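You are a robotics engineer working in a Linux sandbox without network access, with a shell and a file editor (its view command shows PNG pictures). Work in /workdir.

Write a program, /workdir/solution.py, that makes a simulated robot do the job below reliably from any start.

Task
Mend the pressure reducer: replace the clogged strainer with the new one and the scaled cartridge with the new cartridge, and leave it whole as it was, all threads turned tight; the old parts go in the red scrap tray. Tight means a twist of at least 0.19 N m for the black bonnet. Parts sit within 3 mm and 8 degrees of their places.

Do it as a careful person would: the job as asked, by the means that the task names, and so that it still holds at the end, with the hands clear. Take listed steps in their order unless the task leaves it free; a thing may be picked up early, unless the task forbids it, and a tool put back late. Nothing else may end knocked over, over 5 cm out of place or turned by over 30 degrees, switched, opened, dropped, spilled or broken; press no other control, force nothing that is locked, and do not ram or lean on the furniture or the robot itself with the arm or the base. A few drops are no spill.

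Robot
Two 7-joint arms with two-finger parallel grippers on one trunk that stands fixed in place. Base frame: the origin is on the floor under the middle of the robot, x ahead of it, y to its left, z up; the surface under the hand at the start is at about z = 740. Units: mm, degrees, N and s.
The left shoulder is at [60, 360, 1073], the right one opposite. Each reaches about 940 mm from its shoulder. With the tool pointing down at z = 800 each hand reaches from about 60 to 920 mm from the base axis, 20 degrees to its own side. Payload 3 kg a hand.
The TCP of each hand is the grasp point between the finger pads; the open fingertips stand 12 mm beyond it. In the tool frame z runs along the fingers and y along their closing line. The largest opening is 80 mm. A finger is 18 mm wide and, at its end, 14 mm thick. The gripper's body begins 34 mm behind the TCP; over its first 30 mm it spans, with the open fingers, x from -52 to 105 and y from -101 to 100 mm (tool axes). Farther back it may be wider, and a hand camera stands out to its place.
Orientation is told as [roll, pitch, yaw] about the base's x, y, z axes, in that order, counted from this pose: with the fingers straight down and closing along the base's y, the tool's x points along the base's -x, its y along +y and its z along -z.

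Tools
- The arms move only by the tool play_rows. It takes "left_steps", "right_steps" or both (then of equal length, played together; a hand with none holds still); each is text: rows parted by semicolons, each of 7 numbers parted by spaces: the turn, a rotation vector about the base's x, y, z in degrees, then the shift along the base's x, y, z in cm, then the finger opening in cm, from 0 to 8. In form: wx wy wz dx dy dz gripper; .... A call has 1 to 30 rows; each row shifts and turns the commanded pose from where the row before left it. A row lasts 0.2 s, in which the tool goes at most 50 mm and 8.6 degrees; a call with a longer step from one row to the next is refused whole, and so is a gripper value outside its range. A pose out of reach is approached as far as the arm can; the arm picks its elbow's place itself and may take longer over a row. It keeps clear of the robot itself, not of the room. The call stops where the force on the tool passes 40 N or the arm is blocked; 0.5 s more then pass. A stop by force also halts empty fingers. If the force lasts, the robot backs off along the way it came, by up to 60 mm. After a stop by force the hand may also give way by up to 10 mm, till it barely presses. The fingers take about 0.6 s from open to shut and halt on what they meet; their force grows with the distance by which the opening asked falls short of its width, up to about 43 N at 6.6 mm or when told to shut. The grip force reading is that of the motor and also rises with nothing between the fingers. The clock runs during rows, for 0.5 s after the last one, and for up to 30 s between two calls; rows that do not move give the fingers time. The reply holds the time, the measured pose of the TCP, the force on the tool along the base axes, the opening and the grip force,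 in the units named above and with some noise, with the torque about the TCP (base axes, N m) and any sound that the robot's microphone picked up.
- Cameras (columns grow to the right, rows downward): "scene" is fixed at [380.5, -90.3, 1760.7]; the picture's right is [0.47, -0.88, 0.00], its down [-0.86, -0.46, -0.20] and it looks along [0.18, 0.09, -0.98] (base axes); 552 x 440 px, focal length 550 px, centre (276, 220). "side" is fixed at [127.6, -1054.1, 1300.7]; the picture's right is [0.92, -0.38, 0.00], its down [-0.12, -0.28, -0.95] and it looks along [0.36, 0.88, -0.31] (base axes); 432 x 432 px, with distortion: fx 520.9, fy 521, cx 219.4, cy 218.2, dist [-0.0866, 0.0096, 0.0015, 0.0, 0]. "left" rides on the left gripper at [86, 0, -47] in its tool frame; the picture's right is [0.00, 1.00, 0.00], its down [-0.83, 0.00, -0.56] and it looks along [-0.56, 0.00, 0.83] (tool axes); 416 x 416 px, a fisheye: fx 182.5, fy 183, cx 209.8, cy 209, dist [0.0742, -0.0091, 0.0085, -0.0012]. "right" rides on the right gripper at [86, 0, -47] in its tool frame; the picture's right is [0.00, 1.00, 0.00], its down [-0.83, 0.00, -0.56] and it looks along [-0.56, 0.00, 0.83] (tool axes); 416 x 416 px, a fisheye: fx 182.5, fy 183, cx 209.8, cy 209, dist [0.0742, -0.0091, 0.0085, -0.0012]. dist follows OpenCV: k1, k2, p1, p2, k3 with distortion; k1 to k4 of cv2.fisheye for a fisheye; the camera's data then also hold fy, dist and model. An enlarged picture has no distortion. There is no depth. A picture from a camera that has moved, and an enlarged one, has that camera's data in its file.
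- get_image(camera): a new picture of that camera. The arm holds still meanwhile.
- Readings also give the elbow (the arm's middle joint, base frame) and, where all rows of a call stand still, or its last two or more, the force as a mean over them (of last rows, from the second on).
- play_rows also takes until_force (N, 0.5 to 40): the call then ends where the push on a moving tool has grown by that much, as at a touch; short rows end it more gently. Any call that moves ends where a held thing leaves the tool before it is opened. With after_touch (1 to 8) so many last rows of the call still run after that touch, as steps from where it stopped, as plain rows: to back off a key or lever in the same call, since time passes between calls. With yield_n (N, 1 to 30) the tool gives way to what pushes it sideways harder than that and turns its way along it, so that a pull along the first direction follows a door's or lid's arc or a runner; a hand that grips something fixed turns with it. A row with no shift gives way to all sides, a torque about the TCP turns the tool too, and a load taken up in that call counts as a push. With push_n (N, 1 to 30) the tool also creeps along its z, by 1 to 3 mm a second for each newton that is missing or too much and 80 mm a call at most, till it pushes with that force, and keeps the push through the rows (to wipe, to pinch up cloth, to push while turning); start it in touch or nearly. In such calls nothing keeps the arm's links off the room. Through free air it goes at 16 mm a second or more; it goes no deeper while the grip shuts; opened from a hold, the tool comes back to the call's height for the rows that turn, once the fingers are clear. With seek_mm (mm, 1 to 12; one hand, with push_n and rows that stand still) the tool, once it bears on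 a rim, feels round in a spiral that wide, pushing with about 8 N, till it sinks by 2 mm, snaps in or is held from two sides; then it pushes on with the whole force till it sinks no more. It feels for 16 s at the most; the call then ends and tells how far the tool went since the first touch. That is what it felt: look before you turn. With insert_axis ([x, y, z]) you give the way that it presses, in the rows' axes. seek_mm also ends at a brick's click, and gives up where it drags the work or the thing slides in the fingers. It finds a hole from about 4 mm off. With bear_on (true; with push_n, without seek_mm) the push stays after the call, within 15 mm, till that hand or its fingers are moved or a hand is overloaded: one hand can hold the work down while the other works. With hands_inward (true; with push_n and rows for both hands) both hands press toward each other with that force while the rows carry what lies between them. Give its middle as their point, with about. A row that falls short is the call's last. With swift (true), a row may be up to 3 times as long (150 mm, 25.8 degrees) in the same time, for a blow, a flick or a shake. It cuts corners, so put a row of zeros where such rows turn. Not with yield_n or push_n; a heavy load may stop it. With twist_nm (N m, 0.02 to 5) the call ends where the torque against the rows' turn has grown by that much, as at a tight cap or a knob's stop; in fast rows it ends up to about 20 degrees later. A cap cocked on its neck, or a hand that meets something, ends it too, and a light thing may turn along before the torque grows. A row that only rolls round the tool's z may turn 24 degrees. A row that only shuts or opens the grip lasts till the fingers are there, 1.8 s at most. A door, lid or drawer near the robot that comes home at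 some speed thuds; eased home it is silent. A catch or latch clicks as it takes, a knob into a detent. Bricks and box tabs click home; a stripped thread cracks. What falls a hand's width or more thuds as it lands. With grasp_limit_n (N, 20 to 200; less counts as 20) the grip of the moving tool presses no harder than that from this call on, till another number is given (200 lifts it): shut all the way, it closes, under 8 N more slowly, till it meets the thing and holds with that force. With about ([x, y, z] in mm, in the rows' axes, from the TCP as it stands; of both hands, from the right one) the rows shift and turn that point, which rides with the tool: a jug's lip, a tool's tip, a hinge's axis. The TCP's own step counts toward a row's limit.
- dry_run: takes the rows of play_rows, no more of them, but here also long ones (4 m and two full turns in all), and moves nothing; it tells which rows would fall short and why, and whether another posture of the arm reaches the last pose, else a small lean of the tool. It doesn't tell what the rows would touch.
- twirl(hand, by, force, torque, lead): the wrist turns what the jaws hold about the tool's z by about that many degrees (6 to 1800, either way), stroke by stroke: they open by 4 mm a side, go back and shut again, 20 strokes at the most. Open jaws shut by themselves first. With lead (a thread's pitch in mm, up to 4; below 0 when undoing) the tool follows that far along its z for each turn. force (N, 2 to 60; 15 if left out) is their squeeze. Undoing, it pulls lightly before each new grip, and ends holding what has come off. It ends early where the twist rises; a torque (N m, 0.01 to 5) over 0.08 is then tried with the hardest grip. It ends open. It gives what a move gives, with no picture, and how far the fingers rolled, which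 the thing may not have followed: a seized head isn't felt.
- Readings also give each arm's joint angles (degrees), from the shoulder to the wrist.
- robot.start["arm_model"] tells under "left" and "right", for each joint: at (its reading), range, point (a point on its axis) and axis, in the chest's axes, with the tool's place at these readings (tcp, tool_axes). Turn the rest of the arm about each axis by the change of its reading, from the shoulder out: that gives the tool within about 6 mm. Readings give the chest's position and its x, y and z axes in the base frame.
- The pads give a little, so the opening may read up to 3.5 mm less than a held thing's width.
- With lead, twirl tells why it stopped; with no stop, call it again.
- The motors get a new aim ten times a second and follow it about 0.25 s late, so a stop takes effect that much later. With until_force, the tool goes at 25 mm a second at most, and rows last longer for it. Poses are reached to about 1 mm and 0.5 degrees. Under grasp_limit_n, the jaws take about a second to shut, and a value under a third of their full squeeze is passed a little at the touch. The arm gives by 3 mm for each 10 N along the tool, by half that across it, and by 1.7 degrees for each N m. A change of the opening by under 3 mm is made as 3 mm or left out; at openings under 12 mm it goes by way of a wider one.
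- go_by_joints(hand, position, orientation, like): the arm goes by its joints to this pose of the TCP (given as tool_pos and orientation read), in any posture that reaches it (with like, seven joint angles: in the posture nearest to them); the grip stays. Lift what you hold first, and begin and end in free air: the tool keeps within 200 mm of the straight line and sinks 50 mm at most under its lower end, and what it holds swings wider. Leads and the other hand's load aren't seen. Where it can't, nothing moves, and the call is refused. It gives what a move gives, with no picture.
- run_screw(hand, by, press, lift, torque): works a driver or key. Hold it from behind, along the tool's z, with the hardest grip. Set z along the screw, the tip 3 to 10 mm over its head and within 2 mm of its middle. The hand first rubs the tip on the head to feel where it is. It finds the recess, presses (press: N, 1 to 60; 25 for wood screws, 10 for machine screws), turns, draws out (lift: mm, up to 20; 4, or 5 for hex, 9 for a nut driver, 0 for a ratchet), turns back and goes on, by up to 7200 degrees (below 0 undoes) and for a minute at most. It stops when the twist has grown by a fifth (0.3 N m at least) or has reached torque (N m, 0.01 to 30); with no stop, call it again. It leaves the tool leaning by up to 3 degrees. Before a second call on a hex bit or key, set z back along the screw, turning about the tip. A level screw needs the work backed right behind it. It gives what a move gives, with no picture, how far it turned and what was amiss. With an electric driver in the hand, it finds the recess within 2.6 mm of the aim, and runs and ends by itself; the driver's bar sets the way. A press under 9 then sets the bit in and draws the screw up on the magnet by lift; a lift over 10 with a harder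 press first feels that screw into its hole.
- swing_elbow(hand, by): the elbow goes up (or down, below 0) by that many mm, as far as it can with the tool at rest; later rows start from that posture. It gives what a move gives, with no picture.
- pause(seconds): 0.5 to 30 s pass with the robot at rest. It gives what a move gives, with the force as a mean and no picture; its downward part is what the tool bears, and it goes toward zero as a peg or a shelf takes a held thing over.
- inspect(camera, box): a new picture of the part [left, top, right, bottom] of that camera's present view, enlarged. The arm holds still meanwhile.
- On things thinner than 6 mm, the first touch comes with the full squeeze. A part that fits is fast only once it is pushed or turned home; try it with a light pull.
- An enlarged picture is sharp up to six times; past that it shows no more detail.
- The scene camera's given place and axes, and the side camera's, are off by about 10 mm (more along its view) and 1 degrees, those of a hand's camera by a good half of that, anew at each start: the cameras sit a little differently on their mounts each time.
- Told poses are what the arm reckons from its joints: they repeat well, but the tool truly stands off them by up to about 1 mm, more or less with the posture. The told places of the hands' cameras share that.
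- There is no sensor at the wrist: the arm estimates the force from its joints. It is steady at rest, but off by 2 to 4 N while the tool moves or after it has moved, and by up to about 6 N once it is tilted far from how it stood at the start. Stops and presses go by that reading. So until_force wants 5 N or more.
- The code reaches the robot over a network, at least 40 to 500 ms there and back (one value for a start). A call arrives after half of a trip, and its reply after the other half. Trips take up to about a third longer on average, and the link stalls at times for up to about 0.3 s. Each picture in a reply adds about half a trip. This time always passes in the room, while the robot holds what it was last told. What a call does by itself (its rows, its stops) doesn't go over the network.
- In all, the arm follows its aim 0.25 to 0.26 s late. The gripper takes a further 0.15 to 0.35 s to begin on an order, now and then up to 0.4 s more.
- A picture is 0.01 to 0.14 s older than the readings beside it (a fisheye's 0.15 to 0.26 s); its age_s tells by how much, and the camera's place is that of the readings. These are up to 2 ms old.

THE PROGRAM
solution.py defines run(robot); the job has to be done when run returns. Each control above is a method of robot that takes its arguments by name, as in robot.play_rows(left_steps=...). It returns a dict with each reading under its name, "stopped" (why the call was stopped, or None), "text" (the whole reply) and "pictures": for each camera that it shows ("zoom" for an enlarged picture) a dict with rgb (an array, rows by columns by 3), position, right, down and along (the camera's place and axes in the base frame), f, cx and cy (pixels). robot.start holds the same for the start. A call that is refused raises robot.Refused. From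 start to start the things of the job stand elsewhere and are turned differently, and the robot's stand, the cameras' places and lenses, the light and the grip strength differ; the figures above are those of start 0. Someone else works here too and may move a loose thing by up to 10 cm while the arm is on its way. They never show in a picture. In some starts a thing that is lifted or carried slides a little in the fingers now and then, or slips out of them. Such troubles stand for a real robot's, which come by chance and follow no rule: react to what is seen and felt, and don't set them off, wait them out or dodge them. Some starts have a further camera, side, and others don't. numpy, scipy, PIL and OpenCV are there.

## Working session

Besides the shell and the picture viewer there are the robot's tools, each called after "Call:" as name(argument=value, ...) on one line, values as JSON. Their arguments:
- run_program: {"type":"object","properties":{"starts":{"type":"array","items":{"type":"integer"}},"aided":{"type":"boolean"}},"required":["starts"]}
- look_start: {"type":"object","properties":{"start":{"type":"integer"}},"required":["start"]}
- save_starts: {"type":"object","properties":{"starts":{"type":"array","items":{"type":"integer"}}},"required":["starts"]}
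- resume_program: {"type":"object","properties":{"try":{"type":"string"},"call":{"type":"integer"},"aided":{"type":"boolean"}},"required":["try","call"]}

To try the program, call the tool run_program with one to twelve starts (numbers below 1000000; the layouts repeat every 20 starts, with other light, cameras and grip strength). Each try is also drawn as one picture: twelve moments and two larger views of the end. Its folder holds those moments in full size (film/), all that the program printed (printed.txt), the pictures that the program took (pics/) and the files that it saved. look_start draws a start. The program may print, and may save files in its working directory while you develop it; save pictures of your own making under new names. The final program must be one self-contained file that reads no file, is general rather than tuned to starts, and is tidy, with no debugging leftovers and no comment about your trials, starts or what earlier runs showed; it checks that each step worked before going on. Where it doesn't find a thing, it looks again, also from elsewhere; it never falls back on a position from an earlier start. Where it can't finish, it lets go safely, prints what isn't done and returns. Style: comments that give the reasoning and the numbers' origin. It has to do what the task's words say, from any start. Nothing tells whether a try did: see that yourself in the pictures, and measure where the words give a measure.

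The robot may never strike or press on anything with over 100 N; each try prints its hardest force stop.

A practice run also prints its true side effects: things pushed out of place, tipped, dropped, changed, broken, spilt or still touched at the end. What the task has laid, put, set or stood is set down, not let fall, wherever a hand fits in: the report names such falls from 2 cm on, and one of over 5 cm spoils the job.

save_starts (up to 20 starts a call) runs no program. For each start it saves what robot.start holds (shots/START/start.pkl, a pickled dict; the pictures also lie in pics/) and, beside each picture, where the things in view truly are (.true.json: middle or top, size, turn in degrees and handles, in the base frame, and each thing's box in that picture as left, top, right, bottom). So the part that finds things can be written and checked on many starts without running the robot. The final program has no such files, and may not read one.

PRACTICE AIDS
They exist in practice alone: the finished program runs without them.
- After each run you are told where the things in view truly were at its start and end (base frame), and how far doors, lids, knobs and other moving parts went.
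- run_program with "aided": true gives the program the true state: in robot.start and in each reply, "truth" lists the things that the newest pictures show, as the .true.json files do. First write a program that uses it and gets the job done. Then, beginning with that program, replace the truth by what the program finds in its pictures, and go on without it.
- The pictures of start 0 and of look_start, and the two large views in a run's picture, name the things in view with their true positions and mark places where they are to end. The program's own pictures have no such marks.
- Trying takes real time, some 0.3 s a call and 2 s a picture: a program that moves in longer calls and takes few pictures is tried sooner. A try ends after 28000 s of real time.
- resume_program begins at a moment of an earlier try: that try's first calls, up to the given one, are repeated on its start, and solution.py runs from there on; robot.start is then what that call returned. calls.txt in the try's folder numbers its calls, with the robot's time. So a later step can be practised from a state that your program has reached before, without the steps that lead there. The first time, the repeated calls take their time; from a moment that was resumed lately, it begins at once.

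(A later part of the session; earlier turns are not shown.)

```bash
cd /workdir; sed -n 420,640p dev/src/p2.py; cat dev/src/dbg.py; cat dev/show.py dev/data.py; ls runs | tail -20
```

```text
                arm.go(corner, turned, step)
        if self.held and not self.gripping():
            raise Trouble('it slipped out')

    def gripping(self):
        """The fingers are told to go 8 mm past the part's width; the pads give by up to 3.5 mm."""
        return abs(self.arm.gap - PARTS[self.held].width + 1.5) < 3.5

    def hover(self, body, pos):
        """Over a grasp, with the fingertips 13 mm above the part and the camera far enough to see it whole."""
        return pos + UP * max(45, body.skin(61)[:, 2].max() + 25 - pos[2])

    def pick(self, name):
        arm, part = self.arm, PARTS[name]
        if name not in self.things:
            self.find(name)
        body = self.things[name]
        arm.opening = part.width + 2 * SPARE
        clearance, pos, angles = self.ranked(self.grasps(name, body), self.room_for(body), arm.opening)[0]
        if clearance < 0:
            raise GiveUp(f'there is no room for the hand at the {name}')
        self.travel(self.hover(body, pos), angles)
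        if self.glance():
            raise Trouble('something has been moved')
        if not self.measure(name):
            del self.things[name]
            raise Trouble('it is not where it was')
        body = self.things[name]
        pos = next(place for place, turned in self.grasps(name, body) if np.allclose(turned, angles))
        arm.go([*pos[:2], arm.aim[2]])
        if arm.go(pos, step=5, until_force=8):
            if arm.pos[2] > pos[2] + 2.5:
                raise Trouble('the fingers met something')
            arm.go(arm.pos + 1.2 * UP, angles)
        arm.grip(part.width - 8)
        self.held, self.in_hand = name, self.things.pop(name).carried(arm.rot.T, -arm.pos @ arm.rot)
        if not self.gripping():
            raise Trouble('the fingers missed it')

    def bring_over(self, foot):
        """Carries the held part to 12 mm above all that is under it at that point."""
        part = PARTS[self.held]
        target = Body(part.solid, foot)
        _, pos, angles = self.ranked(self.placings(foot), self.room_for(target), part.width + 2 * SPARE)[0]
        depth = max(0, self.bench.room(self.things.values()).rise(target.skin(23))[1])
        self.travel(pos + UP * (depth + 12), angles)

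    def lower(self, foot):
        """Lowers the held part onto that point until it touches. Gives how far short it ended."""
        arm = self.arm
        self.measure_held()
        pos, angles = min(self.placings(foot), key=lambda pose: abs(pose[1][2] - arm.aim_angles[2]))
        pos = pos + arm.aim - arm.pos
        arm.go([*pos[:2], arm.aim[2] - 7], angles, step=4)
        # At 7.5 mm a second the stop comes within 2 mm, or 6 N, of the touch.
        arm.go(pos - 1.5 * UP, step=1.5, until_force=6)
        return self.measure_held().foot[2] - foot[2]

    def release(self):
        """Lets go, rises, and looks how the part stands. Gives its body."""
        arm, name, body = self.arm, self.held, self.carried()
        arm.grip(PARTS[name].width + 2 * SPARE)
        self.held, self.things[name] = None, body
        arm.go(self.hover(body, arm.aim))
        if not self.measure(name, (6, 6, 6), 6):
            self.find(name)
        return self.things[name]

    def park(self):
        spot = self.parking_spot()
        self.bring_over(spot)
        if self.glance():
            raise Trouble('something has been moved')
        if self.lower(spot) > 4:
            raise Trouble('it met something on the way down')
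        if self.in_valve(self.release()):
            raise Trouble('it is still in the valve')

    def scrap(self):
        for _ in range(4):
            there = [body.centre for body in self.things.values() if self.in_tray(body)]
            end = max(self.tray_ends(), key=lambda end: min([math.dist(end, at) for at in there], default=0))
            self.bring_over(end + UP * TRAY_HEIGHT)
            self.find_tray()
            if not self.glance() and min(math.dist(end, now) for now in self.tray_ends()) < 8:
                break
        else:
            raise Trouble('the tray keeps moving')
        end = min(self.tray_ends(), key=lambda now: math.dist(end, now))
        self.bring_over(end)
        if self.lower(end) > 15:
            raise Trouble('it met something on the way down')
        if not self.in_tray(self.release()):
            raise Trouble('it is not in the tray')

    def install(self):
        name = self.held
        part = PARTS[name]
        seat = self.seated(name, THREAD_LENGTH * (name == 'bonnet')).foot
        self.bring_over(seat)
        # What guides it is seen from the same posture as the part, so the arm's own error drops out.
        self.measure(part.onto, (3, 3, 3), 1)
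        guide = self.things[part.onto]
        foot = np.array([*(guide.foot + guide.axis * guide.solid.height)[:2], seat[2]])
        if self.lower(foot) > 1.8:
            self.arm.play([[0] * 6] * 5, push_n=5, seek_mm=2.5)
            if self.measure_held().foot[2] > seat[2] + 1.8:
                raise Trouble('it does not go home')
        off = self.release().foot - seat
        if abs(off[2]) > 2.5 and name != 'bonnet' or np.linalg.norm(off[:2]) > 3.5 or self.things[name].tilt > 5:
            raise Trouble('it does not sit right')

    def regrip(self, yaw, opening, **options):
        arm = self.arm
        arm.grip(PARTS['bonnet'].width + 12)
        arm.go(angles=[0, 0, arm.aim_angles[2]])
        arm.go(angles=[0, 0, yaw], swing=22)
        arm.grip(opening, **options)

    def stroke(self, yaw, **options):
        """Turns the bonnet, following its thread."""
        arm = self.arm
        return arm.go(arm.aim + UP * THREAD_PITCH * (yaw - arm.aim_angles[2]) / 360, [0, 0, yaw], **options)

    def unscrew(self):
        """Turns the bonnet out as far as its height asks for; a light pull then tells that it is free."""
        arm, part = self.arm, PARTS['bonnet']
        loose = self.seated('bonnet', THREAD_LENGTH).foot[2]
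        for _ in range(3):
            goal = arm.aim[2] + max(loose - self.measure_held().foot[2], 0) + 0.4
            while arm.aim[2] < goal:
                self.regrip(YAWS[0], part.width - 8)
                self.stroke(YAWS[-1], swing=15)
            pos, angles = arm.aim, arm.aim_angles
            if not arm.go(pos + 10 * UP, step=2, until_force=10):
                return
            arm.go(pos, angles)
        raise GiveUp('the bonnet does not come off')

    def tighten(self):
        """Turns the bonnet home. Under a squeeze of 28 N the pads slip at 0.6 N m and so spare the thread."""
        arm = self.arm
        for _ in range(14):
            self.regrip(140, 0, grasp_limit_n=28)
            if self.stroke(-40, swing=12, twist_nm=0.3):
                # The twist is reckoned from the joints, so it is compared with that of the open hand.
                self.regrip(96, PARTS['bonnet'].width + 12)
                arm.go(angles=[0, 0, 90], swing=3)
                idle = arm.torque[2]
                arm.grip(0)
                twists = []
                for yaw in range(84, 47, -6):
                    arm.go(angles=[0, 0, yaw], swing=3)
                    twists.append(arm.torque[2] - idle)
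                if np.median(twists) > 0.25 and self.measure_held().foot[2] < self.seated('bonnet', 1).foot[2]:
                    self.release()
                    return
        raise GiveUp('the bonnet does not turn tight')

    def recover(self):
        """After a trouble: opens fingers that hold nothing, and rises."""
        arm = self.arm
        arm.stay()
        arm.read(self.robot.pause(seconds=2))
        if self.held and not self.gripping():
            self.held = None
        if not self.held:
            arm.grip(max(arm.opening, arm.gap + 20))
        arm.go(arm.aim + 30 * UP, step=10)

    def handle(self, name, *steps):
        """Takes the part and does the steps with it. A trouble starts that over."""
        for _ in range(8):
            try:
                if self.held != name:
                    self.pick(name)
                for step in steps:
                    step()
                return
            except Trouble as trouble:
                print(f'{name}: {trouble}')
                self.recover()
        raise GiveUp(f'the {name} keeps giving trouble')

    def free_bonnet(self):
        body = self.carried()
        if self.in_valve(body) and body.foot[2] < self.seated('bonnet', THREAD_LENGTH + 2).foot[2]:
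            self.unscrew()

    def mend(self):
        self.survey()
        self.handle('bonnet', self.free_bonnet, self.park)
        for name in ('spring plate', 'spring', 'slip ring'):
            self.handle(name, self.park)
        for name in OLD:
            self.handle(name, self.scrap)
        for name in ('new strainer', 'new cartridge', 'slip ring', 'spring', 'spring plate', 'bonnet'):
            self.handle(name, self.install)
        self.handle('bonnet', self.tighten)
        self.travel(self.bench.centre + VANTAGES[0], [0, 0, 0])


def run(robot):
    job = Job(robot)
    try:
        job.mend()
        print('Done.')
    except (GiveUp, Trouble) as reason:
        print(f'Not done: {reason}')


# ---- development only
import pickle, builtins, time, traceback
np.set_printoptions(suppress=True)
_log = open('log.txt', 'w')
_data = []
_truth = {}
_state = {}
TN = {'bonnet': 'black bonnet', 'spring': 'red valve spring', 'spring plate': 'brass spring plate', 'slip ring': 'yellow slip ring',
      'old cartridge': 'scaled cartridge', 'old strainer': 'clogged strainer', 'new strainer': 'new strainer', 'new cartridge': 'new cartridge'}
def log(*a):
    builtins.print('%6.1f' % _state.get('t', 0), *[np.round(x, 1) if isinstance(x, np.ndarray) else round(x, 2) if isinstance(x, float) else x for x in a], file=_log, flush=True)
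def print(*a):
    log('PRINT', *a); builtins.print(*a)
class Spy:
    def __init__(s, robot):
        s._r = robot; s.start = robot.start; s.Refused = robot.Refused; s.note(robot.start)
    def note(s, r):
        _state['t'] = r.get('time', _state.get('t', 0))
        for t in r.get('truth', []) or []: _truth[t['name']] = t
    def __getattr__(s, k):
        f = getattr(s._r, k)
        def call(**kw):
            r = f(**kw); s.note(r)
            if k in ('play_rows', 'pause'):
                extra = [e for e in r['text'].split('chest axes')[1].split('\n')[1:] if 'stops so far' not in e]
                if extra: log('     >>', r['right_tool_pos'], r['right_orientation'], r['right_finger_gap'], r['right_wrist_force'], [e[:110] for e in extra])
            if k == 'dry_run': log('     dry', r['text'][:200])
            return r
        return call
def _wrap(cls, name, after=None, before=None):
    f = getattr(cls, name)
    def g(self, *a, **k):
        if before: before(self, *a, **k)
        t0 = time.process_time()
        r = f(self, *a, **k)
        _state['cpu'] = time.process_time() - t0
        if after: after(self, r, *a, **k)
        return r
    setattr(cls, name, g)
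def _keep(job, view, pic):
    p = dict(pic); p['rgb'] = cv2.imencode('.png', p['rgb'])[1]
    a = job.arm
    _data.append(dict(tag=_state.get('tag', ''), t=_state.get('t'), pic=p, pos=a.pos.copy(), rot=a.rot.copy(), gap=float(a.gap), truth=dict(_truth), mount=job.mount.copy(), mat=job.mat,
                      things={n: (b.foot, b.axis) for n, b in job.things.items()}, held=job.held, carried=(job.carried().foot, job.carried().axis) if job.held else None, fits=[]))
    view.index = len(_data) - 1
_wrap(Job, 'view', _keep)
_fit = fit
def fit(view, guess, others, span, tilt=0.01):
    b, sc = _fit(view, guess, others, span, tilt)
    n = [k for k, p in PARTS.items() if p.solid is guess.solid] or ['valve']
    t = _truth.get(TN.get(n[0]))
    log('    fit #%d' % view.index, n[0], 'sc', float(sc), 'foot', b.foot, 'tilt', round(b.tilt, 1), 'shift', b.centre - guess.centre,
        *(('err', b.centre - t['centre'], t['tilt']) if t else ()))
    _data[view.index]['fits'].append((n[0], guess.foot, guess.axis, b.foot, b.axis, sc))
    return b, sc
for _n in ('pick', 'find', 'park', 'scrap', 'install', 'tighten', 'unscrew', 'release', 'recover', 'lower', 'find_tray'):
    def _b(job, *a, _n=_n):
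        _state['tag'] = '%s %s' % (_n, a[0] if a and isinstance(a[0], str) else job.held); log(_state['tag'].upper() if _n in ('pick', 'find', 'recover') else '  ' + _state['tag'], job.arm.pos, job.arm.angles, float(job.arm.gap))
    _wrap(Job, _n, before=_b)
_wrap(Job, 'parking_spot', lambda job, r: log('  spot', r - job.bench.centre, 'cpu', _state['cpu']))
_wrap(Job, 'find_tray', lambda job, r: log('  tray', job.bench.tray.centre, float(job.bench.tray.heading % 180), *((_truth['scrap']['top'], (_truth['scrap']['yaw'] + 90) % 180) if 'scrap' in _truth else ())))
_wrap(Job, 'survey', lambda job, r: log('SURVEY', job.bench.centre, 'mount', np.round(job.mount, 2).tolist(), 'pipes', job.bench.pipe_heading))
_wrap(Job, 'lower', lambda job, r, *a: log('  short by', float(r)))
_wrap(Job, 'ranked', lambda job, r, *a: _state.update(rank=r[0] if r else None))
_wrap(Job, 'travel', before=lambda job, pos, angles: log('    travel', np.array(pos), np.array(angles), 'clear', _state.get('rank') and _state['rank'][0]))
_wrap(Arm, 'go', lambda arm, r, *a, **k: log('      twist', float(arm.torque[2])) if k.get('swing') == 3 else None)
_run = run
_Job = Job
def Job(robot):
    _state['job'] = _Job(robot); return _state['job']
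def run(robot):
    try:
        _run(Spy(robot))
    except Exception:
        log(traceback.format_exc()); builtins.print(traceback.format_exc()[-600:])
    finally:
        j = _state['job']
        pickle.dump(_data, open('data.pkl', 'wb'))
        if j.bench: pickle.dump(dict(centre=j.bench.centre, bare=j.bench.bare, heights=j.bench.room(j.things.values()).grown[..., 0]), open('bench.pkl', 'wb'))
        for n, t in TN.items():
            if t in _truth: log('END', n, _truth[t]['centre'], _truth[t]['tilt'])
import sys,pickle
from data import *
from sol import *
def getview(d, mount=None):
    return View(d['pic'], d['mount'] if mount is None else mount, Hand(d['pos'],d['rot'],d['gap']), d['mat'])
SOL={**{n:p.solid for n,p in PARTS.items()},'valve':VALVE,'pipes':PIPES}
def others(d,name):
    o=[Body(SOL[n],*fa) for n,fa in d['things'].items() if n!=name]
    if d['held'] not in (None,name): o.append(Body(SOL[d['held']],*d['carried']))
    return o
def draw(view, body, others=[], scale=1, col=(0,255,255), im=None):
    if im is None: im=cv2.resize((255*(view.rgb/255.)**0.7).astype(np.uint8),None,fx=scale,fy=scale,interpolation=cv2.INTER_CUBIC)
    if body is not None:
        for u,v in view.outline(body,others,1.5)[0]: cv2.circle(im,(int((u+.5)*scale),int((v+.5)*scale)),0,col,-1)
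    return im
if __name__=='__main__':
    D=load(sys.argv[1]); ims=[];lab=[]
    for k in map(int,sys.argv[2].split(',')):
        d=D[k]; v=getview(d); im=draw(v,None)
        if len(sys.argv)<4:
            for n,gf,ga,f,a,sc in d['fits'][-1:]: draw(v,Body(SOL[n],f,a),others(d,n),im=im)
        ims.append(im); lab.append('#%d %s %s'%(k,d['tag'],[round(float(f[-1]),2) for f in d['fits']]))
    sheet(ims,'/tmp/a.png',min(4,len(ims)),1.0,lab)
import pickle, cv2, numpy as np, glob
def load(run):
    D = pickle.load(open(f'/workdir/runs/{run}/data.pkl','rb'))
    for d in D:
        d['pic']['rgb'] = cv2.imdecode(d['pic']['rgb'], 1)
    return D
def sheet(ims, out, cols=4, scale=1.0, labels=None):
    ims=[cv2.resize(i,None,fx=scale,fy=scale,interpolation=cv2.INTER_AREA if scale<1 else cv2.INTER_CUBIC) for i in ims]
    H=max(i.shape[0] for i in ims); W=max(i.shape[1] for i in ims)
    rows=(len(ims)+cols-1)//cols
    M=np.zeros((H*rows,W*cols,3),np.uint8)
    for k,i in enumerate(ims):
        if i.ndim==2: i=np.dstack([i]*3)
        i=np.ascontiguousarray(i)
        if labels: cv2.putText(i,str(labels[k]),(3,12),cv2.FONT_HERSHEY_SIMPLEX,0.4,(255,255,0),1,cv2.LINE_AA)
        M[(k//cols)*H:(k//cols)*H+i.shape[0],(k%cols)*W:(k%cols)*W+i.shape[1]]=i
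    cv2.imwrite(out,M[:,:,::-1])
RUNS=['012_start12']+[f'013_start{k}' for k in (0,1,3,4,5,6,7,8,9,10,11,13)]
013_start5
013_start6
013_start7
013_start8
013_start9
014_start2
015_start14
015_start2
016_start0
016_start10
016_start15
016_start16
016_start17
016_start3
016_start4
016_start5
016_start6
016_start7
016_start8
016_start9
```

```bash
cd /workdir/runs; grep -v "travel" 016_start10/log.txt | sed -n 10,140p | cut -c1-190
```

```text
  40.8   find_tray None [ 620.2   15.1 1038. ] [0.3 0.  0.1] 80.0
  40.8   tray [469.2 218.4 738.1] 3.86 [469.0, 217.0, 744.0] 4.0
  40.8 FIND NEW STRAINER [ 620.2   15.1 1038. ] [0.3 0.  0.1] 80.0
  40.8     fit #15 new strainer sc 0.66 foot [659.5 -15.2 738. ] tilt 0.2 shift [-3.   1.6 -0.2] err [-0.5 -0.1 -1.5] 0
  40.8 FIND NEW CARTRIDGE [ 620.2   15.1 1038. ] [0.3 0.  0.1] 80.0
  40.8     fit #17 new cartridge sc 0.67 foot [671.6  65.3 736.8] tilt 0.1 shift [ 1.2 -2.  -1.4] err [-0.4  0.3 -2.7] 0
  40.8 SURVEY [534.4  15.3 738.1] mount [-2.47, 1.79, 14.97, 0.15, -0.22, -0.47] pipes 87
  40.8 PICK BONNET [ 620.2   15.1 1038. ] [0.3 0.  0.1] 80.0
  48.1     fit #19 bonnet sc 0.58 foot [534.4  15.7 804. ] tilt 0.3 shift [-0.3  0.4 -0.2] err [-0.9  0.7 -2.1] 0
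  55.7   unscrew bonnet [534.3  15.2 876.3] [0.1 0.1 5.1] 35.6
  55.7     fit #20 bonnet sc 0.57 foot [534.5  15.8 803.7] tilt 0.3 shift [ 0.2  0.1 -0.2] err [-0.8  0.8 -2.3] 0
 143.2   park bonnet [534.1  15.8 896. ] [  0.   -0.2 184.9] 35.0
 143.2   spot [ 96. 112.   0.] cpu 0.74
 153.3   lower bonnet [630.6 127.7 822.8] [ -0.2   0.1 184.9] 35.0
 153.3     fit #22 bonnet sc 0.55 foot [630.1 128.2 749.2] tilt 0.7 shift [-0.9  0.5 -1. ] err [-0.3 -0.3 -1.8] 1
 158.1     fit #23 bonnet sc 0.62 foot [631.  127.4 738.3] tilt 0.6 shift [ 0.3 -0.1 -0.2] err [ 0.7 -0.  -1.7] 1
 158.1   short by 0.18
 158.1   release bonnet [631.4 127.1 812.1] [ -0.1  -0.1 184.9] 35.0
 162.4     fit #24 bonnet sc 0.62 foot [630.5 128.  738.2] tilt 0.6 shift [ 0.2  0.8 -0.2] err [-0.1 -0.2 -1.8] 0
 162.4 PICK SPRING PLATE [630.6 127.1 865. ] [ -0.2   0.  184.9] 49.9
 167.2     fit #26 spring plate sc 0.55 foot [534.2  15.8 863. ] tilt 0.4 shift [-0.2  0.4 -0.2] err [ 0.2 -0.3 -2. ] 0
 174.2   park spring plate [534.3  16.3 889. ] [  0.    0.1 185. ] 13.3
 174.2   spot [ 80. -80.   0.] cpu 0.8
 182.8     fit #28 new strainer sc 0.23 foot [660.3 -15.5 738. ] tilt 0.3 shift [ 0.9 -0.4  0. ] err [ 0.4 -0.5 -1.5] 0
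 182.8 FIND NEW STRAINER [614.1 -63.9 776.1] [  0.1   0.  185. ] 13.3
 182.8     fit #30 new strainer sc 0.23 foot [188.2 103.5 746.6] tilt 2.1 shift [1.1 4.2 8.5] err [-472.5  118.5    7.1] 0
 182.8     fit #31 new strainer sc 0.23 foot [210.5  91.  747.5] tilt 1.8 shift [-0.5 -0.1  9.3] err [-450.1  106.2    7.9] 0
 182.8     fit #32 new strainer sc 0.37 foot [167.9 110.4 748.9] tilt 2.6 shift [ 0.6  3.2 10.7] err [-493.   125.5    9.4] 0
 182.8 PRINT spring plate: something has been moved
 182.8 RECOVER SPRING PLATE [614.1 -63.9 776.1] [  0.1   0.  185. ] 13.3
 191.5   park spring plate [614.  -63.8 805.4] [  0.1   0.  185. ] 13.3
 191.5   spot [ 80. -64.   0.] cpu 0.84
 195.5   lower spring plate [614.4 -48.4 776.2] [  0.1   0.  185. ] 13.3
 195.5     fit #34 spring plate sc 0.64 foot [614.9 -48.7 750.6] tilt 1.1 shift [0.8 0.4 0.5] err [ 1.1  0.4 -2.4] 1
 200.2     fit #35 spring plate sc 0.66 foot [615.4 -48.3 738.4] tilt 0.7 shift [-0.  -0.1  0.4] err [ 0.5 -0.2 -1.6] 1
 200.2   short by 0.27
 200.2   release spring plate [614.8 -47.9 763.6] [  0.1   0.  185. ] 13.3
 204.0     fit #36 spring plate sc 0.64 foot [614.4 -48.4 738.1] tilt 0.6 shift [-1.  -0.2 -0.3] err [ 0.5 -0.4 -1.9] 0
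 204.0 PICK SPRING [614.5 -48.4 807.3] [  0.1   0.  185. ] 28.2
 208.5     fit #38 spring sc 0.54 foot [535.4  15.8 831.6] tilt 1.8 shift [1.6 0.3 1.4] err [ 2.  -0.3 -1.3] 0
 216.0   park spring [536.9  15.2 870.7] [  0.1   0.  185. ] 23.6
 216.0   spot [112. -16.   0.] cpu 0.93
 224.4     fit #40 spring plate sc 0.0 foot [608.9 -44.7 740. ] tilt 0.5 shift [-5.5  3.7  1.9] err [21.  93.3  0. ] 0
 224.4 FIND SPRING PLATE [646.6  -2.3 789.3] [ -0.1   0.  125.2] 23.6
 235.8     fit #43 spring plate sc 0.65 foot [ 587.  -138.   738.9] tilt 0.6 shift [ 0.6 -1.2  0.8] err [-1.   0.1 -1.1] 0
 235.8 PRINT spring: something has been moved
 235.8 RECOVER SPRING [ 620.8   14.8 1038.1] [0.  0.  0.3] 23.6
 241.7   park spring [ 619.9   15.1 1068.2] [ 0.   0.  -0.2] 23.6
 241.7   spot [ 80. -48.   0.] cpu 0.89
 252.4   lower spring [614.  -34.4 789.4] [ -0.1   0.2 109.8] 23.6
 252.4     fit #45 spring sc 0.41 foot [613.9 -35.7 750. ] tilt 2.5 shift [-0.5 -3.1 -0.3] err [-0.2 -3.5 -1.9] 9
 257.3      >> [614.6, -29.0, 779.9] [0.0, 2.3, 109.8] 23.6 [-0.4, 0.0, 0.6] ['stopped in row 6 (right hand): the force on the tool changed by as much as was asked; the commanded pose now l'
 257.3     fit #46 spring sc 0.44 foot [614.  -30.3 737.8] tilt 0.6 shift [-0.7  1.7 -2.8] err [-0.1 -1.1 -5.1] 11
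 257.3   short by -0.36
 257.3   release spring [614.6 -29.  779.9] [  0.    2.3 109.8] 23.6
 260.8     fit #47 spring sc 0.6 foot [615.4 -33.8 735.7] tilt 0.4 shift [ 1.6 -3.8 -2.1] err [-0.5  0.1 -5.2] 0
 260.8 PICK SLIP RING [614.1 -29.4 824.9] [  0.    2.3 109.8] 38.4
 265.0     fit #49 slip ring sc 0.77 foot [533.9  15.4 826.7] tilt 0.5 shift [-0.5 -0.  -0.5] err [-0.1 -0.7 -2.3] 0
 273.0   park slip ring [533.6  14.4 840.2] [  0.    0.  110.1] 37.2
 273.0   spot [112. -96.   0.] cpu 0.75
 281.9   lower slip ring [646.2 -81.4 763.5] [  0.   -0.2 124.8] 36.9
 281.9     fit #51 slip ring sc 0.67 foot [645.6 -81.8 750.4] tilt 2.9 shift [-0.5 -1.5  0.4] err [-0.3 -0.9 -1.6] 3
 286.9      >> [646.4, -80.5, 752.8] [-0.2, 2.7, 125.1] 36.9 [0.2, -0.2, 0.4] ['stopped in row 6 (right hand): the force on the tool changed by as much as was asked; the commanded pose now l
 286.9     fit #52 slip ring sc 0.69 foot [646.5 -81.  739.9] tilt 0.7 shift [0.2 0.4 0.2] err [-0.5 -1.  -2.1] 1
 286.9   short by 1.75
 286.9   release slip ring [646.4 -80.5 752.8] [ -0.2   2.7 125.1] 36.9
 290.8     fit #53 slip ring sc 0.75 foot [646.2 -80.4 738. ] tilt 0.4 shift [-0.3  0.5 -1.9] err [-0.8 -0.5 -2. ] 0
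 290.8 PICK OLD CARTRIDGE [646.6 -80.8 798. ] [ -0.2   2.7 125.1] 52.1
 295.5     fit #55 old cartridge sc 0.64 foot [534.3  15.5 786.7] tilt 0.3 shift [-0.1  0.  -0.5] err [-0.6  0.4 -1.8] 0
 302.7   scrap old cartridge [534.8  15.6 845.1] [  0.   -0.1 124.9] 14.6
 311.4   find_tray old cartridge [445.8 217.5 840.5] [  0.1  -0.1 124.9] 14.6
 311.4   tray [468.9 216.7 738.1] 3.91 [469.0, 217.0, 744.0] 4.0
 315.6   lower old cartridge [445.4 215.5 811.9] [  0.1  -0.1 124.9] 14.6
 315.6     fit #58 old cartridge sc 0.61 foot [445.3 215.1 753.6] tilt 0.3 shift [ 0.3 -0.2  0.1] err [ 0.2 -0.  -1.9] 0
 319.4      >> [445.6, 215.5, 805.4] [0.1, -0.1, 124.9] 14.6 [-0.7, -0.5, 0.1] ['stopped in row 3 (right hand): the force on the tool changed by as much as was asked; the commanded pose now 
 319.4     fit #59 old cartridge sc 0.56 foot [445.1 215.  741.8] tilt 0.1 shift [-0.3 -0.1 -5.3] err [-0.8 -0.1 -1.7] 0
 319.4   short by -0.35
 319.4   release old cartridge [445.6 215.5 805.4] [  0.1  -0.1 124.9] 14.6
 323.3     fit #60 old cartridge sc 0.66 foot [445.1 215.4 742.2] tilt 0.3 shift [-0.   0.4  0.4] err [-0.8  0.3 -1.3] 0
 323.3 PICK OLD STRAINER [445.2 214.9 849.8] [  0.1  -0.1 124.9] 29.4
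 328.5     fit #62 old strainer sc 0.7 foot [534.3  14.9 781.6] tilt 0.4 shift [-0.1 -0.6 -0.6] err [-0.7 -0.2 -1.9] 0
 336.1   scrap old strainer [534.1  15.1 826.4] [ -0.2  -0.1 124.9] 36.9
 344.4   find_tray old strainer [491.7 218.8 827.2] [  0.1  -0.1 125. ] 36.9
 344.4   tray [469.8 215.8 738.1] 4.89 [469.0, 217.0, 744.0] 4.0
 349.4   lower old strainer [493.4 217.6 798.7] [  0.    0.1 155.2] 36.9
 349.4     fit #65 old strainer sc 0.58 foot [493.1 217.7 753.9] tilt 1.2 shift [-0.5  0.   0. ] err [-0.7 -0.7 -2.6] 1
 353.6     fit #66 old strainer sc 0.61 foot [493.5 218.2 741.9] tilt 1.3 shift [0.5 0.2 0. ] err [-0.3 -0.2 -2.6] 1
 353.6   short by -0.19
 353.6   release old strainer [493.3 217.8 786.7] [ -0.1   0.1 155.2] 36.9
 357.2     fit #67 old strainer sc 0.66 foot [493.3 218.  742. ] tilt 0.6 shift [-0.2  0.1  0.1] err [-0.5 -0.1 -1.5] 0
 357.2 PICK NEW STRAINER [493.2 218.  831.2] [  0.    0.1 155.2] 52.1
 362.6     fit #69 new strainer sc 0.0 foot [170.7 113.9 747.1] tilt 2.4 shift [ 2.9  3.6 -1.8] err [-519.1  140.1    9.6] 80
 362.6 FIND NEW STRAINER [165.7 110.5 838.5] [ -0.1   0.1 155.2] 52.1
 362.6     fit #71 new strainer sc 0.06 foot [133.8 307.2 737.8] tilt 0.7 shift [-0.8 -0.3 -0.4] err [-555.4  333.1    0.3] 80
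 362.6     fit #72 new strainer sc 0.05 foot [128.7 323.6 733.5] tilt 0.4 shift [-5.8 -3.8 -4.7] err [-560.4  349.5   -4. ] 80
 362.6     fit #73 new strainer sc 0.11 foot [217.  -18.9 734.6] tilt 0.4 shift [ 6.7 -2.2 -3.6] err [-471.9    7.2   -2.9] 80
 374.3     fit #75 new strainer sc 0.14 foot [802.  378.4 735.7] tilt 1.0 shift [ 3.8 -5.1 -2.5] err [113.3 404.2  -1.8] 80
 374.3     fit #76 new strainer sc 0.11 foot [792.2 359.4 740.1] tilt 0.4 shift [-2.1  4.1  2. ] err [103.3 385.4   2.6] 80
 374.3     fit #77 new strainer sc 0.14 foot [684.4 -24.8 735.4] tilt 0.5 shift [-5.9 -0.3 -2.8] err [-4.5  1.  -2.1] 80
 379.0     fit #79 new strainer sc 0.13 foot [790. 396. 739.] tilt 0.3 shift [-4.4  4.8  0.8] err [101.  422.1   1.5] 80
 379.0     fit #80 new strainer sc 0.13 foot [682.8 -25.5 735.6] tilt 1.5 shift [ 0.9  6.9 -2.5] err [-5.7  0.3 -1.9] 80
 379.0     fit #81 new strainer sc 0.03 foot [ 416.3 -361.   738.8] tilt 0.3 shift [-2.2 -0.4  0.6] err [-272.8 -335.     1.3] 80
 384.1     fit #83 new strainer sc 0.1 foot [ 371.6 -204.5  741.4] tilt 1.0 shift [-6.8  0.5  3.3] err [-317.4 -178.2    3.9] 80
 384.1     fit #84 new strainer sc 0.15 foot [790.8 386.1 740. ] tilt 0.2 shift [-3.6  2.8  1.9] err [101.8 412.1   2.5] 80
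 384.1     fit #85 new strainer sc 0.06 foot [ 364.  -256.6  741.1] tilt 0.5 shift [-6.6 -0.   2.9] err [-325.2 -230.7    3.6] 80
 390.4     fit #87 new strainer sc 0.07 foot [534.   19.4 778.6] tilt 0.8 shift [-0.2  4.  -7.5] err [-154.8   45.3   41.1] 80
 390.4     fit #88 new strainer sc 0.11 foot [793.1 402.2 739.2] tilt 0.2 shift [-5.3  6.9  1.1] err [104.1 428.2   1.7] 80
 390.4     fit #89 new strainer sc 0.29 foot [669.6  -7.8 737.8] tilt 3.2 shift [-1.   2.  -0.4] err [-19.6  19.3   0.2] 80
 390.4     fit #90 new strainer sc 0.06 foot [ 465.2 -207.6  733.7] tilt 0.3 shift [-5.4  5.1 -4.4] err [-223.9 -181.6   -3.8] 80
 399.4     fit #92 new strainer sc 0.07 foot [ 429.1 -210.9  735.5] tilt 0.3 shift [ 6.7  1.7 -2.7] err [-259.9 -185.    -2. ] 80
 399.4     fit #93 new strainer sc 0.12 foot [796.8 288.4 739.4] tilt 0.4 shift [-1.4  1.   1.3] err [108.  314.4   1.9] 80
 399.4     fit #94 new strainer sc 0.12 foot [793.9 386.  739.5] tilt 0.2 shift [-4.6  2.6  1.4] err [104.8 412.    2. ] 80
 406.3     fit #96 new strainer sc 0.14 foot [790.2 402.6 734.6] tilt 0.1 shift [ 3.8 -4.8 -3.5] err [101.2 428.6  -2.9] 80
 406.3     fit #97 new strainer sc 0.16 foot [787.6 386.7 739.7] tilt 0.4 shift [-2.7  3.4  1.6] err [ 98.7 412.8   2.2] 80
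 406.3     fit #98 new strainer sc 0.07 foot [ 655.3 -312.2  737.9] tilt 0.3 shift [ 4.9  4.4 -0.2] err [ -33.7 -286.3    0.4] 80
 406.3 PRINT Not done: the new strainer is nowhere to be seen
 406.3 END bonnet [631.0, 128.0, 791.0] 0
 406.3 END spring [616.0, -34.0, 760.0] 0
 406.3 END spring plate [588.0, -138.0, 751.0] 0
 406.3 END slip ring [647.0, -80.0, 744.0] 0
 406.3 END old cartridge [446.0, 215.0, 773.0] 0
 406.3 END old strainer [494.0, 218.0, 763.0] 0
 406.3 END new strainer [689.0, -26.0, 757.0] 80
 406.3 END new cartridge [672.0, 65.0, 769.0] 0
```

```bash
cd /workdir/runs; cat 016_start10/printed.txt | tail -40; ls 016_start10; grep -h SURVEY 01[56]*/log.txt
```

```text
spring plate: something has been moved
spring: something has been moved
Not done: the new strainer is nowhere to be seen
bench.pkl
calls.txt
data.pkl
film
film.png
log.txt
pics
printed.txt
solution.py
  41.2 SURVEY [485.3 -35.2 739.2] mount [-1.38, 0.86, 15.77, -0.26, -0.45, 0.48] pipes 87
  36.6 SURVEY [534.9 -35.1 738.6] mount [-1.86, 3.2, 6.76, 0.02, -0.02, 0.06] pipes 89
  41.9 SURVEY [535.4 -34.5 739. ] mount [0.78, 3.18, -8.04, -0.06, 0.16, -0.15] pipes 87
  40.8 SURVEY [534.4  15.3 738.1] mount [-2.47, 1.79, 14.97, 0.15, -0.22, -0.47] pipes 87
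  51.6 SURVEY [535.3  15.  739.3] mount [1.39, 0.51, -3.83, -0.3, 0.11, 0.26] pipes 87
  41.1 SURVEY [ 534.7 -133.5  738.4] mount [-2.65, 1.44, -2.37, -0.15, -0.06, 0.28] pipes 87
  35.9 SURVEY [534.6 -34.5 739.2] mount [-4.48, 4.63, 8.29, -0.1, -0.07, 0.24] pipes 87
  32.5 SURVEY [535.  -34.4 738.1] mount [0.57, -2.48, 1.1, -0.52, -0.13, -0.25] pipes 90
  33.6 SURVEY [534.3  15.5 739.3] mount [0.12, -3.15, 5.26, 0.16, -0.14, -0.01] pipes 91
  41.2 SURVEY [484.9 -34.6 738.9] mount [-2.49, 0.02, -4.38, 0.02, 0.1, 0.19] pipes 87
  32.6 SURVEY [585.9  14.9 739.3] mount [-1.52, 1.41, 2.75, -0.03, -0.35, -0.59] pipes 87
  35.5 SURVEY [ 534.4 -135.5  738. ] mount [-2.22, -2.22, -1.57, 0.08, -0.08, 0.06] pipes 87
  44.0 SURVEY [534.7 -84.6 738.7] mount [0.9, -0.13, 8.44, -0.16, 0.42, -0.2] pipes 87
  32.5 SURVEY [484.6  65.1 738.1] mount [-0.83, -0.95, -7.74, -0.01, -0.18, 0.28] pipes 90
```

```bash
cd /workdir/runs; grep -v "travel" 016_start16/log.txt | sed -n '/PICK SPRING \[/,$p' | head -50 | cut -c1-190; echo; tail -32 016_start17/log.txt | cut -c1-190
```

```text
 175.5 PICK SPRING [454.7 -70.5 808.3] [  0.    0.  -10.1] 27.8
 179.8     fit #33 spring sc 0.55 foot [ 536.5 -133.6  827.5] tilt 1.1 shift [ 1.5 -0.3 -2.9] err [ 1.2  1.2 -5.4] 0
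 186.5   park spring [ 536.  -134.1  866.3] [  0.   0. -10.] 23.8
 186.5   spot [ 96. 112.   0.] cpu 0.85
 195.7   lower spring [630.1 -21.4 789.4] [ -0.1   0.  -39.8] 23.8
 195.7     fit #35 spring sc 0.49 foot [631.2 -21.5 751.6] tilt 0.9 shift [ 0.5 -0.2  1. ] err [ 0.9  0.5 -4.3] 0
 200.4     fit #36 spring sc 0.47 foot [629.1 -20.8 739.4] tilt 1.1 shift [-1.7  1.8  2.1] err [-0.3  2.4 -2.5] 0
 200.4   short by 1.02
 200.4   release spring [629.6 -22.3 775.1] [ -0.1   0.  -39.8] 23.8
 204.0     fit #37 spring sc 0.52 foot [630.  -21.5 736.9] tilt 2.5 shift [ 0.5 -0.7 -2.6] err [ 0.2  1.7 -4. ] 0
 204.0 PICK SLIP RING [629.2 -22.  819.5] [ -0.1   0.  -39.8] 37.9
 208.3     fit #39 slip ring sc 0.7 foot [ 534.7 -133.7  827.3] tilt 0.2 shift [-0.  -0.1 -0.1] err [-0.3  1.3 -1.7] 0
 215.7   park slip ring [ 534.3 -133.6  841. ] [ -0.1   0.  -39.8] 37.0
 215.7   spot [-96. -16.   0.] cpu 0.63
 223.6   lower slip ring [ 437.9 -150.   763.8] [  0.1   0.2 -10.2] 36.8
 223.6     fit #41 slip ring sc 0.66 foot [ 438.7 -149.2  750.4] tilt 0.2 shift [0.4 0.6 0.3] err [-0.3  1.8 -1.6] 0
 228.4      >> [438.4, -150.8, 752.3] [0.1, 0.2, -10.2] 36.8 [0.0, 0.6, 1.1] ['stopped in row 6 (right hand): the force on the tool changed by as much as was asked; the commanded pose now l'
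 228.4     fit #42 slip ring sc 0.67 foot [ 439.  -149.7  738.4] tilt 0.2 shift [-0.1  0.3 -0.4] err [ 0.   1.3 -1.6] 0
 228.4   short by 0.04
 228.4   release slip ring [ 438.4 -150.8  752.3] [  0.1   0.2 -10.2] 36.8
 232.0     fit #43 slip ring sc 0.76 foot [ 438.9 -150.1  738.1] tilt 0.1 shift [-0.1 -0.4 -0.4] err [-0.1  0.9 -1.9] 0
 232.0 PICK OLD CARTRIDGE [ 438.  -151.2  796.9] [  0.1   0.2 -10.2] 51.8
 236.4     fit #45 old cartridge sc 0.6 foot [ 534.7 -133.5  787. ] tilt 0.1 shift [-0.   0.1 -0.4] err [-0.3  1.6 -1.5] 0
 243.3   scrap old cartridge [ 535.  -133.3  844.6] [  0.1  -0.1 -10.1] 14.2
 251.4   find_tray old cartridge [508.5  66.  839.5] [  0.2  -0.1 -10.1] 14.2
 251.4   tray [485.8  55.5 738.4] 27.55 [487.0, 54.0, 744.0] 28.0
 255.4   lower old cartridge [507.1  66.6 811.9] [  0.2  -0.1 -10.1] 14.2
 255.4     fit #48 old cartridge sc 0.67 foot [506.8  67.5 754.6] tilt 0.3 shift [0.1 0.9 0.3] err [-1.1  1.5 -1.9] 0
 259.6      >> [508.1, 66.5, 799.4] [0.2, -0.1, -10.1] 14.2 [0.4, -0.1, 0.7] ['stopped in row 6 (right hand): the force on the tool changed by as much as was asked; the commanded pose now l'
 259.6     fit #49 old cartridge sc 0.66 foot [507.7  66.9 742.1] tilt 0.2 shift [-0.1 -0.5 -0.1] err [-1.2  1.8 -2.4] 0
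 259.6   short by -0.35
 259.6   release old cartridge [508.1  66.5 799.4] [  0.2  -0.1 -10.1] 14.2
 263.3     fit #50 old cartridge sc 0.62 foot [507.7  66.8 742.1] tilt 0.3 shift [0. 0. 0.] err [-1.2  0.9 -1.4] 0
 263.3 PICK OLD STRAINER [507.6  66.  844.8] [  0.2  -0.1 -10.1] 29.3
 267.7     fit #52 old strainer sc 0.67 foot [ 534.4 -132.9  782.1] tilt 0.2 shift [-0.4  0.6 -0.3] err [-0.7  1.1 -1.4] 0
 275.1   scrap old strainer [ 534.2 -133.3  826.7] [  0.2  -0.1 -10.1] 36.8
 283.0   find_tray old strainer [464.3  43.9 826.7] [  0.   0. -10.] 36.8
 283.0   tray [486.7  56.  738.4] 27.96 [487.0, 54.0, 744.0] 28.0
 287.6   lower old strainer [465.   44.4 798.6] [-0.1  0.  20.2] 36.8
 287.6     fit #55 old strainer sc 0.58 foot [465.6  45.1 754.3] tilt 0.6 shift [0.5 0.5 0.3] err [-0.6  1.2 -2.2] 0
 291.7      >> [464.7, 44.3, 786.7] [-0.1, 0.0, 20.2] 36.8 [-1.1, 1.3, 1.5] ['stopped in row 6 (right hand): the force on the tool changed by as much as was asked; the commanded pose now l']
 291.7     fit #56 old strainer sc 0.58 foot [465.2  45.  742.3] tilt 0.6 shift [-0.1 -0.  -0.1] err [-1.   2.1 -2.2] 0
 291.7   short by -0.07
 291.7   release old strainer [464.7  44.3 786.7] [-0.1  0.  20.2] 36.8
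 295.4     fit #57 old strainer sc 0.66 foot [465.   44.9 742. ] tilt 0.3 shift [-0.1 -0.2 -0.3] err [-1.1  1.9 -1.5] 0
 295.4 PICK NEW STRAINER [464.7  44.1 831.5] [ 0.   0.  20.2] 51.8
 300.6     fit #59 new strainer sc 0.6 foot [ 454.2 -259.8  738.4] tilt 0.2 shift [-0.4  0.1 -0.4] err [-0.8  1.3 -1.1] 0
 308.0   install new strainer [ 454.2 -259.6  782.3] [-0.1 -0.1 20.2] 36.6
 314.3     fit #60 valve sc 0.5 foot [ 534.3 -133.3  760.8] tilt 0.2 shift [-0.4  0.1  0.4]
 314.3   lower new strainer [ 535.  -133.3  867.4] [ 0.  -0.1 20.2] 36.6

 283.2   find_tray old strainer [498.9 157.8 826.8] [  0.   -0.1 184.9] 36.5
 283.2   tray [474.2 161.5 739.2] 173.2 [475.0, 161.0, 744.0] 173.0
 283.2     travel [498.  158.2 799.1] [  0   0 170] clear 20.0
 287.9   lower old strainer [498.  157.6 798.9] [ -0.1  -0.2 170.3] 36.2
 287.9     fit #58 old strainer sc 0.61 foot [498.  157.6 755.1] tilt 0.2 shift [ 0.1 -0.5  0. ] err [-0.9 -0.5 -1.4] 0
 291.7      >> [498.3, 159.6, 786.3] [-0.1, -0.2, 170.3] 36.2 [-0.4, -1.4, 1.1] ['stopped in row 6 (right hand): the force on the tool changed by as much as was asked; the commanded pose now
 291.7     fit #59 old strainer sc 0.66 foot [498.2 159.4 742.5] tilt 0.2 shift [-0.1 -0.2  0.1] err [-0.8  0.3 -2. ] 0
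 291.7   short by -0.69
 291.7   release old strainer [498.3 159.6 786.3] [ -0.1  -0.2 170.3] 36.2
 295.0     fit #60 old strainer sc 0.68 foot [498.3 159.2 742.6] tilt 0.3 shift [ 0.2 -0.2  0.1] err [-0.6  0.2 -0.9] 0
 295.0 PICK NEW STRAINER [498.4 159.1 831.3] [ -0.1  -0.2 170.3] 52.3
 295.0     travel [472.1   4.6 827. ] [  0   0 170] clear 20.0
 298.6     fit #62 new strainer sc 0.66 foot [471.5   4.3 738.5] tilt 0.3 shift [-0.5 -0.4  0.5] err [-0.4  0.2 -1. ] 0
 305.3   install new strainer [471.4   3.7 782.4] [  0.1   0.  169.8] 37.0
 305.3     travel [534.5 -35.1 868.3] [  0   0 170] clear 20.0
 310.1     fit #63 valve sc 0.5 foot [535.5 -34.6 760.7] tilt 1.0 shift [ 0.4 -0.1 -0.5]
 310.1   lower new strainer [534.2 -35.8 868. ] [  0.1   0.  169.8] 37.0
 310.1     fit #64 new strainer sc 0.68 foot [534.5 -35.7 824.5] tilt 0.3 shift [ 0.1 -0.3  0.3] err [-0.5  0.4 -1. ] 0
 318.2     fit #65 new strainer sc 0.68 foot [535.1 -34.5 782.6] tilt 0.2 shift [ 0.5 -0.4 -0.1] err [ 0.1  0.5 -1.9] 0
 318.2   short by -0.6
 318.2   release new strainer [534.3 -34.3 826.3] [  0.1   0.  169.9] 37.0
 321.4     fit #66 new strainer sc 0.73 foot [534.7 -34.5 782.4] tilt 0.2 shift [-0.4 -0.1 -0.2] err [-0.3  0.4 -1.1] 0
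 321.4 PICK NEW CARTRIDGE [533.9 -34.3 870.4] [  0.    0.  169.8] 52.1
 321.4 PRINT Not done: there is no room for the hand at the new cartridge
 321.4 END bonnet [631.0, -34.0, 791.0] 0
 321.4 END spring [455.0, -82.0, 760.0] 0
 321.4 END spring plate [615.0, -131.0, 751.0] 0
 321.4 END slip ring [615.0, 109.0, 744.0] 0
 321.4 END old cartridge [452.0, 163.0, 773.0] 0
 321.4 END old strainer [499.0, 159.0, 763.0] 0
 321.4 END new strainer [535.0, -35.0, 803.0] 0
 321.4 END new cartridge [718.0, -144.0, 769.0] 0
```

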